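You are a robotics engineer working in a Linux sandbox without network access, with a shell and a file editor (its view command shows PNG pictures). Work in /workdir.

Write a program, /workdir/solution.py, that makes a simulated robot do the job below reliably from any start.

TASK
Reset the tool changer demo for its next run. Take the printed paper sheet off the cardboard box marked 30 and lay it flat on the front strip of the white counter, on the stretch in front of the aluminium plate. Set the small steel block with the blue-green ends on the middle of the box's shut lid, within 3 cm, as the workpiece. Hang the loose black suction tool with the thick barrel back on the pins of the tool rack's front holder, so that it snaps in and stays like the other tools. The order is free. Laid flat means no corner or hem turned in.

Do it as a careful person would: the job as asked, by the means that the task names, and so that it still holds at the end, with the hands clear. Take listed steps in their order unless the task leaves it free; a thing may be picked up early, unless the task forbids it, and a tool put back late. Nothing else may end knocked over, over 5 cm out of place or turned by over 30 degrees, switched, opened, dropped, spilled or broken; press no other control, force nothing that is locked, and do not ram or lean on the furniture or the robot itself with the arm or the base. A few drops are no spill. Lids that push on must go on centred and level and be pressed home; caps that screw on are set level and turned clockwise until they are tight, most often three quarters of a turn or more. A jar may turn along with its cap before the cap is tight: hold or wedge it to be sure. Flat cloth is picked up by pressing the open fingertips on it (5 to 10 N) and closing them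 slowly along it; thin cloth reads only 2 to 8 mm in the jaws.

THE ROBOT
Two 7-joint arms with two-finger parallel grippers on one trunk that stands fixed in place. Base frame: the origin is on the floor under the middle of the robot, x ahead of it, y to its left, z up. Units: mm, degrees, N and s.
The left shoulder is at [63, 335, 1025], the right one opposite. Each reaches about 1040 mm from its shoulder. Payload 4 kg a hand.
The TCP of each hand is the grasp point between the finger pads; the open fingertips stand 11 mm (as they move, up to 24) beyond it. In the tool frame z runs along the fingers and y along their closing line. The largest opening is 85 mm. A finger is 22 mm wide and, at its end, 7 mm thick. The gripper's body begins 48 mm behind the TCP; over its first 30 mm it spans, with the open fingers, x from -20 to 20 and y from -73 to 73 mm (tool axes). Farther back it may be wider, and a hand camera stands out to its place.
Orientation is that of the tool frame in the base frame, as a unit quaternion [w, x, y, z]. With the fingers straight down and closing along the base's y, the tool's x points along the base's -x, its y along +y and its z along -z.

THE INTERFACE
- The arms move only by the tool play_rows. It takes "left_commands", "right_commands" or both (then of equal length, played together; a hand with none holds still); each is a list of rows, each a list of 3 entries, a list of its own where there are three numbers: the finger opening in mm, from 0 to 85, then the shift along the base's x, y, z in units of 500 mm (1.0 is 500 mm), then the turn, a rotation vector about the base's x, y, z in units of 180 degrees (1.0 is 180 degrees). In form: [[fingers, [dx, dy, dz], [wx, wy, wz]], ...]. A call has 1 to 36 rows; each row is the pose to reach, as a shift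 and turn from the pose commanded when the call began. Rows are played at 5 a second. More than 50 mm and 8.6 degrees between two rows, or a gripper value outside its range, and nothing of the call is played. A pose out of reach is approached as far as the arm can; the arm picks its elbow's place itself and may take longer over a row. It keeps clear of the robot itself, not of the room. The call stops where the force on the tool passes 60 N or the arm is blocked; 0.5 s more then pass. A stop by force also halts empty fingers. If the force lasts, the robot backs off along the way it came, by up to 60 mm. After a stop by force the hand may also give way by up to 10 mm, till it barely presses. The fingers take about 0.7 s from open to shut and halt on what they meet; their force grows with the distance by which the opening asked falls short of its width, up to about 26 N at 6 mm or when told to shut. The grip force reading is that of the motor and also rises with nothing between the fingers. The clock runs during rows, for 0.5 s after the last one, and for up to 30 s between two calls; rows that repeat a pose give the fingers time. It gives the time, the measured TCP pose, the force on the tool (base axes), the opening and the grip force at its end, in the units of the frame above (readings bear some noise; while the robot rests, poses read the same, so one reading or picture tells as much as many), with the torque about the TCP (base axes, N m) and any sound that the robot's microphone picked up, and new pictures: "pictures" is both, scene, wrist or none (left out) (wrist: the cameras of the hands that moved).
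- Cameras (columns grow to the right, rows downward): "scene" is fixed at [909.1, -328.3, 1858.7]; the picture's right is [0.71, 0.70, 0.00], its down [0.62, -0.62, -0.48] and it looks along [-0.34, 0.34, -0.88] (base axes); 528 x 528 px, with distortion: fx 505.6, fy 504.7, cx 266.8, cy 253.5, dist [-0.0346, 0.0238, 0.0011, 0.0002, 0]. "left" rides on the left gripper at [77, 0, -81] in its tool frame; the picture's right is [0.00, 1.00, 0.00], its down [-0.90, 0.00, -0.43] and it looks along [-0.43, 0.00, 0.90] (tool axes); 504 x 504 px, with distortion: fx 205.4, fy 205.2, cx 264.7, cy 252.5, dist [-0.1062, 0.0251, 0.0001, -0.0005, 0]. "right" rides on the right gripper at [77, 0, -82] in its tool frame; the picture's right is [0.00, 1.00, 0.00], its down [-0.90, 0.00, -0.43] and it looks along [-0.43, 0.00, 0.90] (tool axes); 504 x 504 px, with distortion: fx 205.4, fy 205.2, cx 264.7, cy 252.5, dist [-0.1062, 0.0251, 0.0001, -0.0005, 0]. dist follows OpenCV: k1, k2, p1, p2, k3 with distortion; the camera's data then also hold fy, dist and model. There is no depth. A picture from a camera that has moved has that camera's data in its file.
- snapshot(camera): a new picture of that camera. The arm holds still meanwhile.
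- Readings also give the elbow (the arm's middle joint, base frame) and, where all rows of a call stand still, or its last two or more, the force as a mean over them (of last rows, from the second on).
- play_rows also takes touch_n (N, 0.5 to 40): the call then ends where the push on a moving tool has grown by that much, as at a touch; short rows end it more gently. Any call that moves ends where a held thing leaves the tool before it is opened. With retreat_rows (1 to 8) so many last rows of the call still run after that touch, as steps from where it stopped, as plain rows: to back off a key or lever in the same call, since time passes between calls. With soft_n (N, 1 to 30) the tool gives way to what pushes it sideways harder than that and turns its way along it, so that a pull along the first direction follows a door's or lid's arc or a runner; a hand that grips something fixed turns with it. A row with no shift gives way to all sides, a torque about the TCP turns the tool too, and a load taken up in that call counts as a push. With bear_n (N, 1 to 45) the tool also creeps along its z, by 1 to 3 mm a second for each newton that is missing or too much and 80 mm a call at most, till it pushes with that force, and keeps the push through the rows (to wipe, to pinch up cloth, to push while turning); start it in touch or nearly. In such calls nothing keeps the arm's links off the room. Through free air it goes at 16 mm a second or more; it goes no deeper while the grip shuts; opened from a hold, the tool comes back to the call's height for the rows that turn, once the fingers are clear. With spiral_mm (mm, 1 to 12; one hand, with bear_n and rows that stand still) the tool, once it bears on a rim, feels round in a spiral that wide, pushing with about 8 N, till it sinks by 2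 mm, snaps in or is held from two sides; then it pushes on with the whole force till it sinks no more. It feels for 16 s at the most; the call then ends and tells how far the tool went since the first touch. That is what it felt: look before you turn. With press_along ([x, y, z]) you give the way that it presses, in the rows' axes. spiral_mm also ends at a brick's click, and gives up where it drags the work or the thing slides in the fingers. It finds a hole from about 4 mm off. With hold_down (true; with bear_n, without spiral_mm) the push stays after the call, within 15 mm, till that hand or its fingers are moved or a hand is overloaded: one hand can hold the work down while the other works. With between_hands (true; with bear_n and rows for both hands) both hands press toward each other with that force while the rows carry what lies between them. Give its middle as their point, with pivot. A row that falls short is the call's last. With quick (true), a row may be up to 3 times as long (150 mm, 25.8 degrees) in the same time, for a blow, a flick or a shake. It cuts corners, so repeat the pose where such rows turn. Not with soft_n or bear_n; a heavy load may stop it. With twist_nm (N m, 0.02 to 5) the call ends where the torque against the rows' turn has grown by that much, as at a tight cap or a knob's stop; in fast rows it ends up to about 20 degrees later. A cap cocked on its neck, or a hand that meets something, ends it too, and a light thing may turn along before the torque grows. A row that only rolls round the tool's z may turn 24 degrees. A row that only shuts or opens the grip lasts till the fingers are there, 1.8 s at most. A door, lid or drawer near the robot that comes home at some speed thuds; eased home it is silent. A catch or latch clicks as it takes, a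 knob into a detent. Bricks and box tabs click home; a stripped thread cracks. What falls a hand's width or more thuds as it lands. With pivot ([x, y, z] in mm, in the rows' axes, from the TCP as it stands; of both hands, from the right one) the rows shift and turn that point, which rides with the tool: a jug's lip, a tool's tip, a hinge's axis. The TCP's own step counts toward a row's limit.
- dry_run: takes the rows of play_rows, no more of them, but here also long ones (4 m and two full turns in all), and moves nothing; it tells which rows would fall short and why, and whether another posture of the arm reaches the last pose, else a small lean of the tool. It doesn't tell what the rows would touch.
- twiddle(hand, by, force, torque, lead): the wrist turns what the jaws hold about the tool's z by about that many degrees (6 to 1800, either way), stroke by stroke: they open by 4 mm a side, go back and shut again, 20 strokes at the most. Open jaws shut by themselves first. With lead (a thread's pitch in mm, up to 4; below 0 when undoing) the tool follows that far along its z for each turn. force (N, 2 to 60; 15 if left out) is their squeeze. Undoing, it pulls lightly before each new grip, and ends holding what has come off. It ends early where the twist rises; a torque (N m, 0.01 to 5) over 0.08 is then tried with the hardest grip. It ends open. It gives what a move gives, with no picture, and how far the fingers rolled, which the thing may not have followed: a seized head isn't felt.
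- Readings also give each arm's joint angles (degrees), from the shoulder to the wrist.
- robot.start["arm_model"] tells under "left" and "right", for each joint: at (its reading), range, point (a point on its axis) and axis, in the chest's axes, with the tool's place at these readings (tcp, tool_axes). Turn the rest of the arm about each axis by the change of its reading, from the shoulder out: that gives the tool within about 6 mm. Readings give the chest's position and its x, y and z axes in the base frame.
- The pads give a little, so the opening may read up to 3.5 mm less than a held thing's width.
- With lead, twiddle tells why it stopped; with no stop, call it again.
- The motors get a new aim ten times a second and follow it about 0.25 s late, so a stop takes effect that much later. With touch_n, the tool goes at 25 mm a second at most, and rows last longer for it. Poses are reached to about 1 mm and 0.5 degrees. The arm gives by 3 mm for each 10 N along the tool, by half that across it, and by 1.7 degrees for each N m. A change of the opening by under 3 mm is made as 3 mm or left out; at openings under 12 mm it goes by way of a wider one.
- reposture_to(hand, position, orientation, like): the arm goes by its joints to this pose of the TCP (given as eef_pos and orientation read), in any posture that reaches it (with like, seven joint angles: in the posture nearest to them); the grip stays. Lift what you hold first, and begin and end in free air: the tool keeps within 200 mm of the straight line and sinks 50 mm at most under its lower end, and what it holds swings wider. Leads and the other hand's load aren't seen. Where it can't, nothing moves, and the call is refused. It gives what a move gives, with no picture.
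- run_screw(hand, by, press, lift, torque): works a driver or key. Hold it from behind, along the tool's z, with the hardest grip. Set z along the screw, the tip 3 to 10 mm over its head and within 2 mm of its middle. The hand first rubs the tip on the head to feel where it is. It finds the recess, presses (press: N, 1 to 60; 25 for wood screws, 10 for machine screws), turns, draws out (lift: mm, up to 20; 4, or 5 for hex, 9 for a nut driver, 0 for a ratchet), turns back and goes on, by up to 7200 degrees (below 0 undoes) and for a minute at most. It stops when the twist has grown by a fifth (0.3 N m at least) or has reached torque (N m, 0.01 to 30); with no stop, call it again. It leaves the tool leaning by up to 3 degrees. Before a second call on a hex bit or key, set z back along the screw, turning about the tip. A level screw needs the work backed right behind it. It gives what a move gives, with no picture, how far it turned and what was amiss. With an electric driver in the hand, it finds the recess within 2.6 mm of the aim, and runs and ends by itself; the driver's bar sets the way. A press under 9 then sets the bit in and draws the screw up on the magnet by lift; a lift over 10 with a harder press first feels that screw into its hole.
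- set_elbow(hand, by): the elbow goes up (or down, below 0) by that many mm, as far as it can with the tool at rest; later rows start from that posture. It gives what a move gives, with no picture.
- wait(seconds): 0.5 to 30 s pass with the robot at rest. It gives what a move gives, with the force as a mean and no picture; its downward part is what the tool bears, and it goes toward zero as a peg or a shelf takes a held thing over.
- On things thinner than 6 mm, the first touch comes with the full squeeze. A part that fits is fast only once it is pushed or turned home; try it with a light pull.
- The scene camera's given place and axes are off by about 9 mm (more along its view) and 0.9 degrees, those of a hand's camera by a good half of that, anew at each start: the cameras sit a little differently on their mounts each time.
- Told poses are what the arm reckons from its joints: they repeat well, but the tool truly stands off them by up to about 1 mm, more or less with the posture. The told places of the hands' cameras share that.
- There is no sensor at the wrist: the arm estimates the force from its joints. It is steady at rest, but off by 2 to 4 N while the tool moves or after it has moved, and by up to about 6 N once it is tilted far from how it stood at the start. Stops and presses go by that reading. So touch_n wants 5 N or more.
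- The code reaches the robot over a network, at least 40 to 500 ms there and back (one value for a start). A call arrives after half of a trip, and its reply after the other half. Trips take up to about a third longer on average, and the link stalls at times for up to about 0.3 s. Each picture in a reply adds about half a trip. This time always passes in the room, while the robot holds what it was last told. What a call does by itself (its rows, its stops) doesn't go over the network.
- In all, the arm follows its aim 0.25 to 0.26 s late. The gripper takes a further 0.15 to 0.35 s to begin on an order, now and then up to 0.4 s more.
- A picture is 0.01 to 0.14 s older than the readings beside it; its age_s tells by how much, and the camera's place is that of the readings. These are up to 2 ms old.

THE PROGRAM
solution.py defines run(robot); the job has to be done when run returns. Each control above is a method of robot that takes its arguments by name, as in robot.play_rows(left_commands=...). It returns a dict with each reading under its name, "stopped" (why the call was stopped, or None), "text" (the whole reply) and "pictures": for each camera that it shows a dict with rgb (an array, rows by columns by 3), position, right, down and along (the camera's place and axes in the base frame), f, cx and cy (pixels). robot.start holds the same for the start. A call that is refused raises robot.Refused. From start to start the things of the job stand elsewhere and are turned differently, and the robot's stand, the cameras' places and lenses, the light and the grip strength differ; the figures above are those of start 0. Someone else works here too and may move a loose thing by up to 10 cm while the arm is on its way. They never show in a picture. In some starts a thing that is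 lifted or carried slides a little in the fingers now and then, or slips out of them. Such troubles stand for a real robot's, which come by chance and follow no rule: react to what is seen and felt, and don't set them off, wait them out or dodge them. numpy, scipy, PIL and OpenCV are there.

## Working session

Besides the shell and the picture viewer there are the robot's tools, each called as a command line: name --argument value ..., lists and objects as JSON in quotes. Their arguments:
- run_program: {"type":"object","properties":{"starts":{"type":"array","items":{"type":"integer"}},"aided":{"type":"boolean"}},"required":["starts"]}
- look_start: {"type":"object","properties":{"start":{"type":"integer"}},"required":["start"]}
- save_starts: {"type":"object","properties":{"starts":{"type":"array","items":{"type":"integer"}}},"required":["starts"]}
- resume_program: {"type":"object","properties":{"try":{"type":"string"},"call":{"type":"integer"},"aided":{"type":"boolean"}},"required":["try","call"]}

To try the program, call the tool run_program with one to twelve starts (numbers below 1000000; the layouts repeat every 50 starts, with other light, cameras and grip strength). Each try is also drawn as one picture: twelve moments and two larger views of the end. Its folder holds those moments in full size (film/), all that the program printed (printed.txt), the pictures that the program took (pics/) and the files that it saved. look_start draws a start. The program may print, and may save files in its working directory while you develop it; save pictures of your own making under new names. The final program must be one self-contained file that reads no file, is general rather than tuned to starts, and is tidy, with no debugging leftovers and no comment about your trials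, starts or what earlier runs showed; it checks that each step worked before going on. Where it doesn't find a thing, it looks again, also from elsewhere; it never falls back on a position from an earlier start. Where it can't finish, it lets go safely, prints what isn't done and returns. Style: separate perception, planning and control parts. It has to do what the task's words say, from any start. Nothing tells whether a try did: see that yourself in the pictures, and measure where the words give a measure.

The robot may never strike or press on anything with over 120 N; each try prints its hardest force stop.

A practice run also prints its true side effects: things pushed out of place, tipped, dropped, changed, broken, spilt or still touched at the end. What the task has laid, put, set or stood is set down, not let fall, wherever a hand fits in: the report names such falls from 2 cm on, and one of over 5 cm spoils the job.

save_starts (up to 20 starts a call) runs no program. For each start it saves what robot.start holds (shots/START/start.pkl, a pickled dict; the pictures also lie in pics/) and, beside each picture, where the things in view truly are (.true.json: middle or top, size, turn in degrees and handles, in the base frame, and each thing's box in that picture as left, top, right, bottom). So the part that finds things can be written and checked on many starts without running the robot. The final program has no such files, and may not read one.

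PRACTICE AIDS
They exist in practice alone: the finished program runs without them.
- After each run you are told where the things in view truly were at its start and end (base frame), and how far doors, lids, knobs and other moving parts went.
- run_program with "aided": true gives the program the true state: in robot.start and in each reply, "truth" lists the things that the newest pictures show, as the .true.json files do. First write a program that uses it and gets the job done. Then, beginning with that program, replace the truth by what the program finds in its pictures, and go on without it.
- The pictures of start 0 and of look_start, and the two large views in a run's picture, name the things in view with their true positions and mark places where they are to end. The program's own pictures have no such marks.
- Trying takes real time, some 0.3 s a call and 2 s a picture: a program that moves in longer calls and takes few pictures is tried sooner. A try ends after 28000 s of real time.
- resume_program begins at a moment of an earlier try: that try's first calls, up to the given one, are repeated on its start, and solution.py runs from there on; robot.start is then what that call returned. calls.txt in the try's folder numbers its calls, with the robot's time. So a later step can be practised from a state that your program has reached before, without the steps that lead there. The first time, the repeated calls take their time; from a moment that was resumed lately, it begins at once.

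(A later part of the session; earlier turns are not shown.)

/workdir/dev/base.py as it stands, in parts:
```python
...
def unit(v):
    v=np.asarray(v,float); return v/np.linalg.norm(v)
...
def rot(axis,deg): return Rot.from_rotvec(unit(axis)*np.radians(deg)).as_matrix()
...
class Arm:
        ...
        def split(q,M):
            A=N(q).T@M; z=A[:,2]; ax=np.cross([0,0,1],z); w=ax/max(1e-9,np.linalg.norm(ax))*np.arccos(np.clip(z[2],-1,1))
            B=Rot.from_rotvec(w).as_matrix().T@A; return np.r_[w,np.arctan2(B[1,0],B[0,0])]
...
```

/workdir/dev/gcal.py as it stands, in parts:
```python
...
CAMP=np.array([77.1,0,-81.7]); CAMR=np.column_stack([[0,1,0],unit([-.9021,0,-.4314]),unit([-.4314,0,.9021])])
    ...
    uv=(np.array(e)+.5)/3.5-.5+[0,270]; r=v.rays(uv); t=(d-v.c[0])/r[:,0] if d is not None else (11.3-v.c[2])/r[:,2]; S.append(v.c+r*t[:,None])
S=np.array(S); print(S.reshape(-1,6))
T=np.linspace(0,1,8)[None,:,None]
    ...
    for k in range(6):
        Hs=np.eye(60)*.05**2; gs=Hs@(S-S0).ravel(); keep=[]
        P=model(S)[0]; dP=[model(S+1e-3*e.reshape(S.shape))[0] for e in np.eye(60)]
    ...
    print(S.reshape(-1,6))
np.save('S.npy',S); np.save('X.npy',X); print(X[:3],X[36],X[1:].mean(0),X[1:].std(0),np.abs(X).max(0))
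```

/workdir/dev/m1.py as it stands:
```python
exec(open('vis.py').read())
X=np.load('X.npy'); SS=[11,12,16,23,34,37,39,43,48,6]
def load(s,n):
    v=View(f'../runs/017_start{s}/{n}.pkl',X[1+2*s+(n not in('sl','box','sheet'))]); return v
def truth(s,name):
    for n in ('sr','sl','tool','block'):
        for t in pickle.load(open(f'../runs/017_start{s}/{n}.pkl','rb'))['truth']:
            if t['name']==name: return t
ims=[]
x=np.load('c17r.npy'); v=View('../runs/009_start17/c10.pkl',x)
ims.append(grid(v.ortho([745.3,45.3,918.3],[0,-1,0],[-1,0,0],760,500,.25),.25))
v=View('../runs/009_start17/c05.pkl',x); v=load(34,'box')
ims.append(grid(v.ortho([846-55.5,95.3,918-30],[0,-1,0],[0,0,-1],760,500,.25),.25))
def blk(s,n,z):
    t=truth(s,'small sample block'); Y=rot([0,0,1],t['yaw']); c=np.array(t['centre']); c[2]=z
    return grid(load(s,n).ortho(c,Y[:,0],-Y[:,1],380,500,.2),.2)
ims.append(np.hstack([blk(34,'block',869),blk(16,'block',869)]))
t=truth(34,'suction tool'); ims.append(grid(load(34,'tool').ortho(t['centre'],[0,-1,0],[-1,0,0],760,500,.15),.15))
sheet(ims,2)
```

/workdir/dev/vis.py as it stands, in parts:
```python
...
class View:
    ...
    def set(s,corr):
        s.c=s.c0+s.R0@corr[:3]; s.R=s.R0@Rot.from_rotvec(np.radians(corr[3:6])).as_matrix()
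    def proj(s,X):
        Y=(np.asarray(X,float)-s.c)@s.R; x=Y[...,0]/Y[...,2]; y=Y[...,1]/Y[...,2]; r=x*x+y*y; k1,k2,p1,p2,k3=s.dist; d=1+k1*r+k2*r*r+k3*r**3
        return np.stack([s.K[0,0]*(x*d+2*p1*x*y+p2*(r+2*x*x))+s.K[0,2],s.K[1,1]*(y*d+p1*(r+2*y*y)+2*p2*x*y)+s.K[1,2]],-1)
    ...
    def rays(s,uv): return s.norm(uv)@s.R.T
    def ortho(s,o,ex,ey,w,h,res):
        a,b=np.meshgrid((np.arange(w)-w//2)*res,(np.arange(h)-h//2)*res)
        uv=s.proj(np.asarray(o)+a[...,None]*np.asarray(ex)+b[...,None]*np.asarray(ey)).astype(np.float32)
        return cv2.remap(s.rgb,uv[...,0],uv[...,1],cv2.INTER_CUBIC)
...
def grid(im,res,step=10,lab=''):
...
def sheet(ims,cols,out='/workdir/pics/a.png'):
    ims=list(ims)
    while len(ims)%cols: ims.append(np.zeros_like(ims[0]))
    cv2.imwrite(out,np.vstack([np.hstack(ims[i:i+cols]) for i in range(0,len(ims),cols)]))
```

View /workdir/pics/a.png

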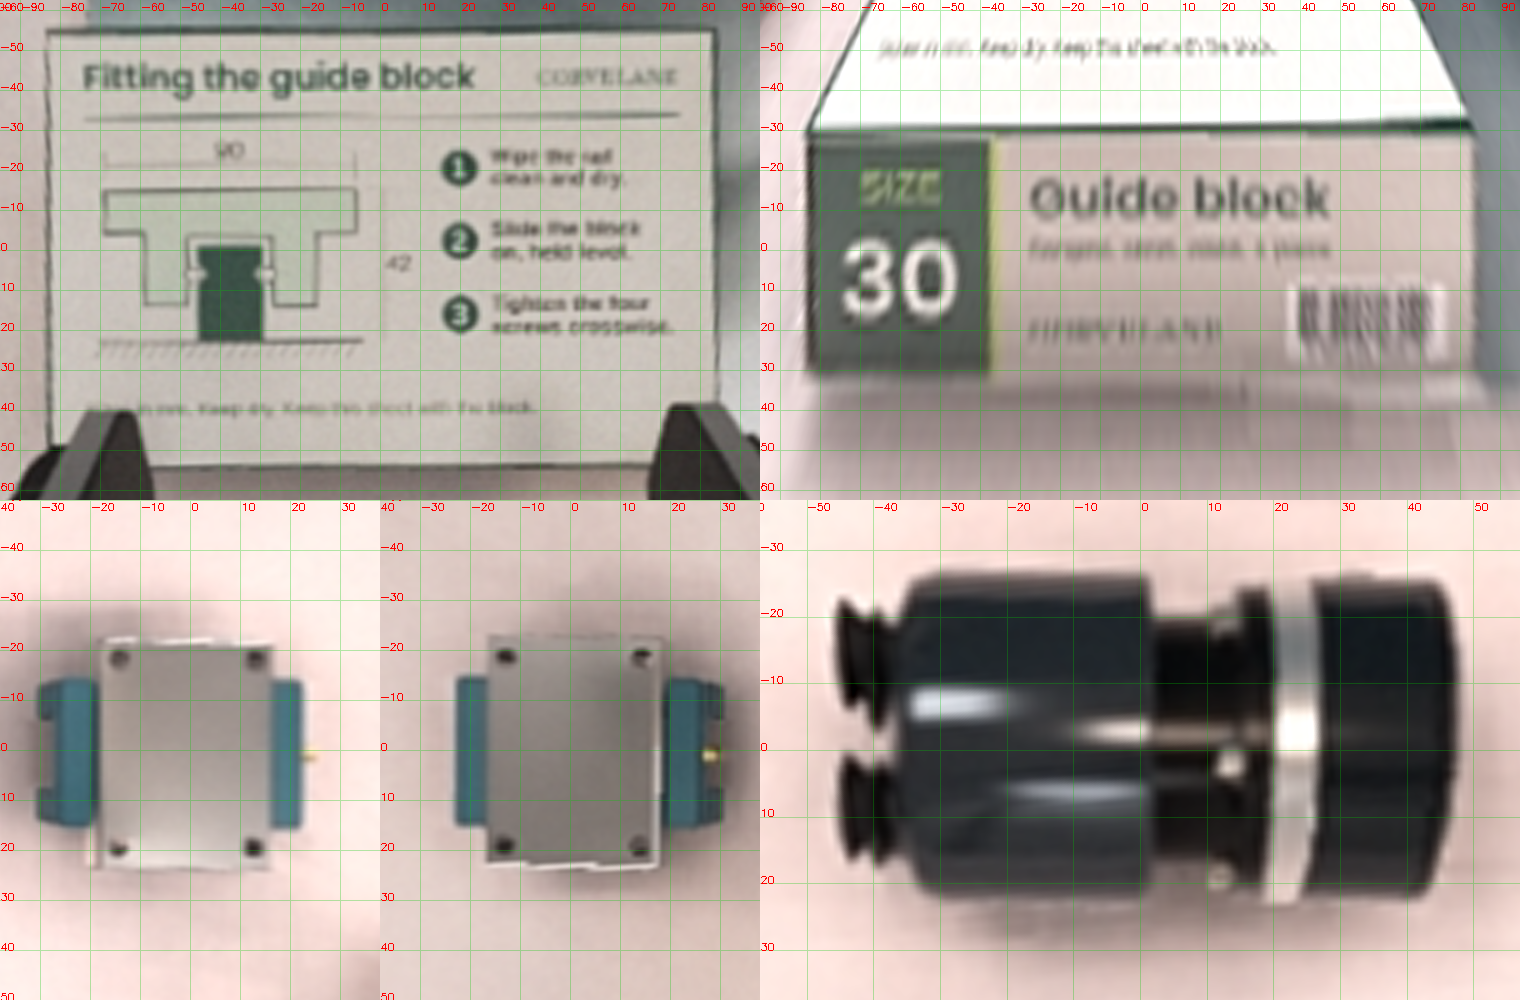

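```bash
cd /workdir/dev; cat > m2.py <<'E'
exec(open('m1.py').read().split('ims=[]')[0])
from scipy import ndimage as ndi
def seat(s): return np.array(truth(s,'front tool holder')['centre'])+HB@[0,-4,36]
HB=rot([0,0,1],-3)@rot([1,0,0],45)
def spot(v):
    g=v.rgb.mean(2).astype(np.float32); return cv2.GaussianBlur(g,(0,0),4)-cv2.GaussianBlur(g,(0,0),1.3)
def samp(m,uv): return ndi.map_coordinates(m,[uv[...,1],uv[...,0]],order=1)
x=np.load('c17r.npy'); A=[View(f'../runs/009_start17/h{n:02d}.pkl',x) for n in (0,1,2,3,11)]; SA=np.array([773,-140,1028.])+HB@[0,-4,36]
v=load(16,'pin1'); G=np.mgrid[-3:3.01:.1,-3:3.01:.1,-3:3.01:.1].reshape(3,-1).T
for uv in [(291.2,166.7),(289.1,238),(275.3,258),(313.7,255),(277,156)]:
    P=v.c+v.rays(uv)*np.arange(60,150,.3)[:,None]; P=(P-seat(16))@HB
    sc=sum(samp(spot(a),a.proj(SA+P@HB.T)) for a in A); p=P[sc.argmax()]
    sc=sum(samp(spot(a),a.proj(SA+(p+G)@HB.T)) for a in A); p=p+G[sc.argmax()]; out=[]
    for s in SS:
        sc=sum(samp(spot(a),a.proj(seat(s)+(p+G)@HB.T)) for a in [load(s,n) for n in ('pin0','pin1','pin3')]); out.append(p+G[sc.argmax()])
    print(p,np.median(out,0),np.std(out,0))
ims=[]
for a in A[1:3]: ims.append(grid(a.ortho(SA+HB@[0,0,-20],HB[:,0],-HB[:,2],520,340,.1),.1,5))
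a=View('../runs/009_start17/h12.pkl',x); ims.append(grid(a.ortho(SA+HB@[-13,0,-20],HB[:,1],-HB[:,2],520,340,.1),.1,5))
for s in (16,34,48):
    ims.append(grid(load(s,'pin1').ortho(seat(s)+HB@[75,7.5,0],HB[:,2],HB[:,0],520,340,.15),.15,5))
for s in (16,34,48):
    c=np.array(truth(s,'suction tool')['centre']); ims.append(grid(cv2.convertScaleAbs(load(s,'face').ortho(c+[0,-42.5,0],[0,0,1],[-1,0,0],520,340,.15),alpha=1.6),.15,5))
sheet(ims,3)
E
python3 m2.py
```

```text
[ -9.08  33.59 -11.93] [ -9.03  35.04 -10.23] [1.78 2.   1.77]
[-20.45   3.43 -44.63] [-20.35   3.78 -45.03] [0.8  1.1  0.55]
[-34.64   7.14 -47.2 ] [-34.84   4.44 -46.6 ] [1.82 2.48 1.92]
[-33.5   18.2  -17.96] [-33.95  19.9  -20.46] [1.12 1.69 1.42]
[-11.37  44.44 -11.42] [-12.87  43.59 -12.07] [1.39 1.69 1.14]
```

View /workdir/pics/a.png

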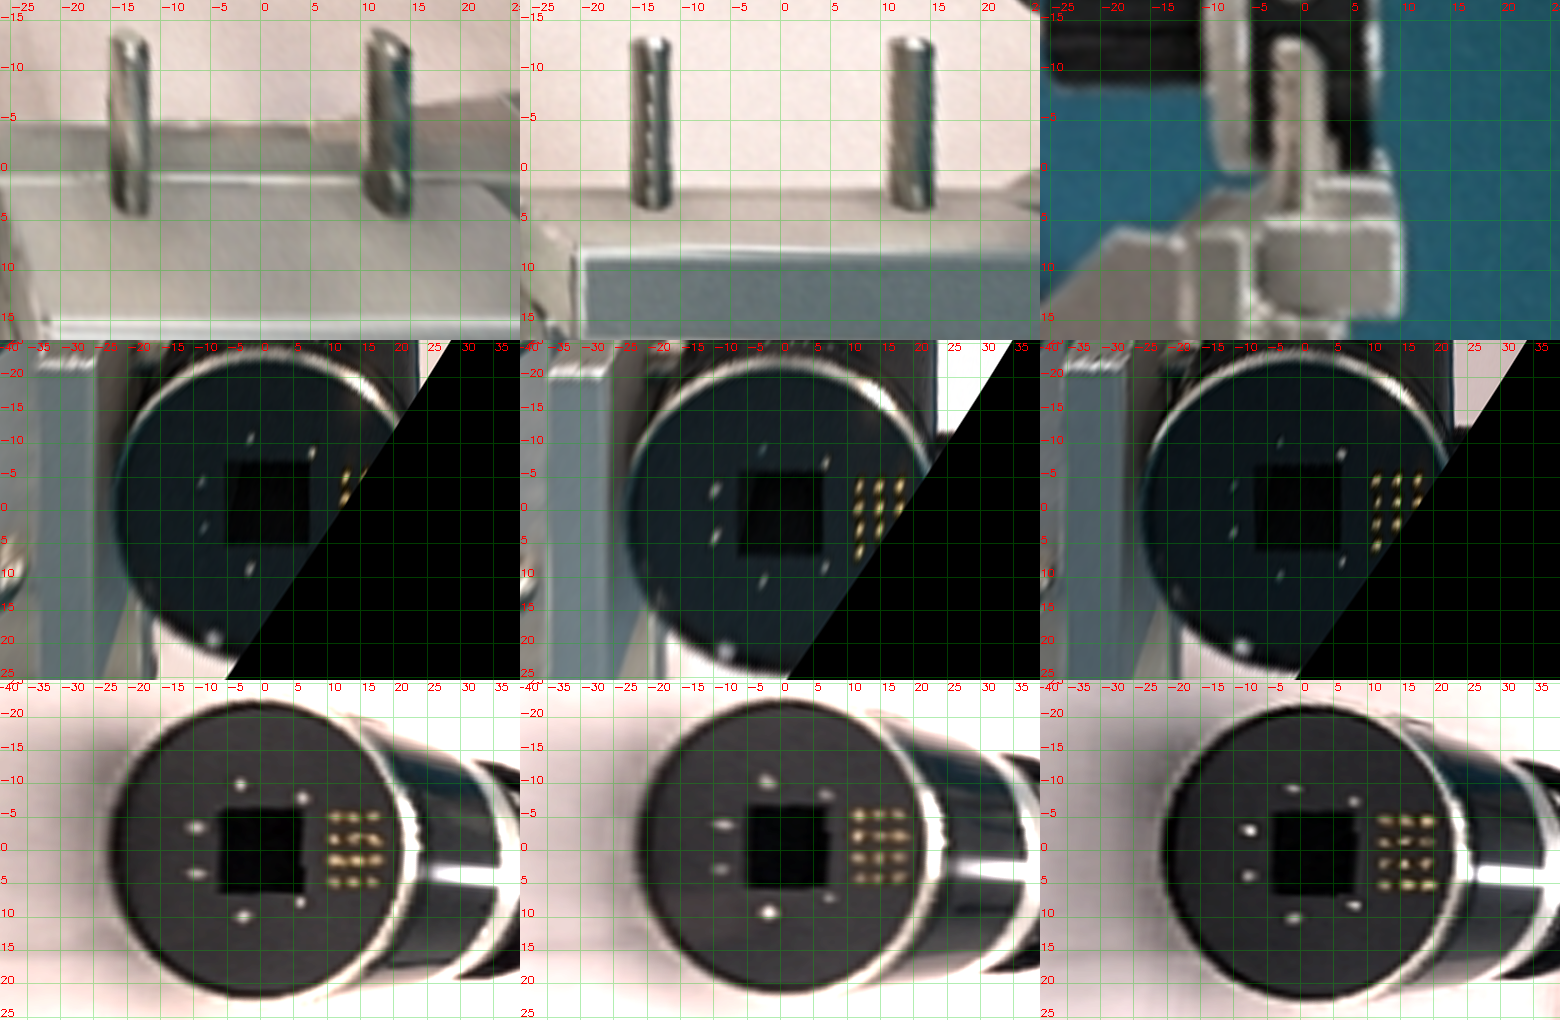

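```bash
cd /workdir/dev; cat > m3.py <<'E'
exec(open('m2.py').read().split('v=load(16')[0])
ims=[]
for a in A[:4]: ims.append(grid(a.ortho(SA+HB@[-10,-4,-40],HB[:,0],-HB[:,2],700,450,.14),.14,10))
sheet(ims,2)
for a in A[:4]: print((a.c-SA)@HB)
E
python3 m3.py
```

```text
[-102.42   65.16   42.56]
[-45.69  64.1   41.64]
[-57.57  80.25   4.57]
[-20.69  42.5   57.51]
```

View /workdir/pics/a.png

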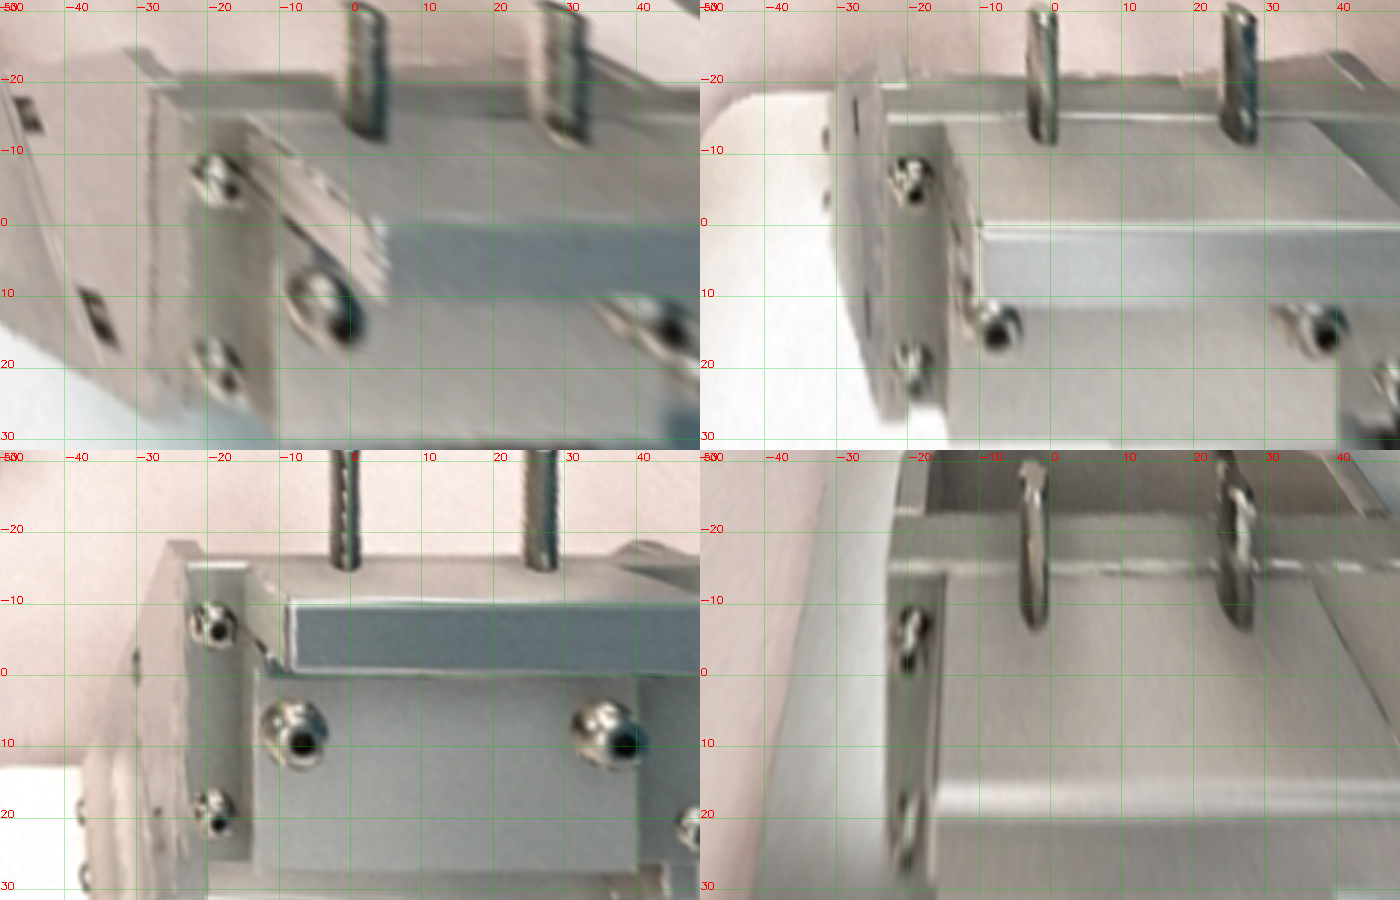

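```bash
cd /workdir/dev; python3 - <<'E'
s=open('gcal.py').read()
s=s.replace("S=np.array(S); print(S.reshape(-1,6))","""S=np.array(S); SI=S.copy()
rows=[];tg=[]
for i in range(10):
    for j in range(2):
        r=np.zeros((10,2,3)); r[i,j]=unit(SI[i,1]-SI[i,0])*30; rows.append(r.ravel()); tg.append(r.ravel()@SI.ravel())
    if i in (0,2,3,4,5,7,8):
        r=np.zeros((10,2,3)); r[i,0,0]=3; r[i,1,0]=-3; rows.append(r.ravel()); tg.append(0)
for i in (1,2):
    r=np.zeros((10,2,3)); r[i,:,1]=50; rows.append(r.ravel()); tg.append(-42.6*100)
PA=np.array(rows); PT=np.array(tg)""")
s=s.replace("Hs=np.eye(60)*.05**2; gs=Hs@(S-S0).ravel(); keep=[]","Hs=np.eye(60)*.05**2; gs=Hs@(S-S0).ravel()+PA.T@(PA@S.ravel()-PT); Hs=Hs+PA.T@PA; keep=[]")
s=s.replace("np.save('S.npy',S); np.save('X.npy',X)","np.save('S2.npy',S); np.save('X2.npy',X)")
open('gcal2.py','w').write(s)
E
time python3 gcal2.py | tail -18
cat > m4.py <<'E'
exec(open('vis.py').read())
S=np.load('S2.npy'); X=np.load('X2.npy'); CAMP=np.array([77.1,0,-81.7]); CAMR=np.column_stack([[0,1,0],unit([-.9021,0,-.4314]),unit([-.4314,0,.9021])])
ims=[]
for s,n in ((34,'block'),(11,'tool'),(12,'tool'),(37,'tool')):
    v=View(f'../runs/017_start{s}/{n}.pkl'); v.c0=CAMP; v.R0=CAMR; v.set(X[2+2*s]); im=cv2.resize((255*(v.rgb[260:,:300,::-1]/255)**.6).astype(np.uint8),None,fx=2.5,fy=2.5,interpolation=cv2.INTER_CUBIC)
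    for i,e in enumerate(S):
        for t in np.linspace(0,1,6): q=(v.proj(e[0]*(1-t)+e[1]*t)-[0,260]+.5)*2.5-.5; cv2.circle(im,tuple((q*16).astype(int)),20,(0,0,255),-1,cv2.LINE_AA,4)
        cv2.putText(im,str(i),tuple(q.astype(int)),0,.5,(255,0,0))
    ims.append(im)
sheet(ims,2)
E
python3 m4.py
```

```text
 [  6.89 -56.18 -24.57   6.92 -56.02  -9.42]
 [-11.87 -61.65 -44.58 -11.89 -58.58 -68.33]
 [  8.12 -36.36 -73.15   7.17 -32.44 -66.89]]
anchor [-5.57  2.9  -4.18 -0.11 -0.04 -0.12  0.04] [-5.24  2.94 -4.08  0.01 -0.12 -0.09] same [-5.62  2.85 -4.14 -0.14 -0.01 -0.13  0.06]
mean [-0.23  0.98 -0.   -0.02 -0.05  0.05  0.07] std [3.7  2.77 5.75 0.37 0.31 0.3  0.18] res 0.181130818454183 0.3396435114491816
[[ 10.17 -47.59   8.59  10.15 -42.95   8.47]
 [  3.08 -42.59  10.51  -8.26 -42.61  10.31]
 [-10.67 -42.61   3.06 -10.68 -42.59 -22.91]
 [ 17.03 -29.47 -49.41  17.02 -21.   -59.3 ]
 [ 17.1  -28.11 -69.37  17.16 -37.27 -58.61]
 [ 12.14 -71.46 -60.91  12.13 -73.36 -45.85]
 [ 10.44 -13.16 -48.83  10.47  -8.32 -48.85]
 [  7.11 -56.13 -24.57   7.12 -55.96  -9.42]
 [-11.79 -61.61 -44.57 -11.82 -58.51 -68.32]
 [  7.82 -36.56 -73.     7.52 -32.36 -66.94]]
[[-5.54  2.91 -4.15 -0.01 -0.05 -0.11  0.07]
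 [ 7.12  1.99  3.13 -0.24 -0.44 -0.3   0.07]
 [ 5.75 -2.28 -7.97  0.38 -0.29  0.11  0.11]] [-5.61  2.83 -4.1  -0.05 -0.02 -0.13  0.08] [-0.28  0.8   0.13 -0.02 -0.03  0.03  0.09] [3.66 2.8  5.83 0.33 0.3  0.29 0.18] [10.17  6.41 14.63  1.02  0.73  0.77  1.09]
real	0m29.860s
user	0m27.055s
sys	0m4.642s
```

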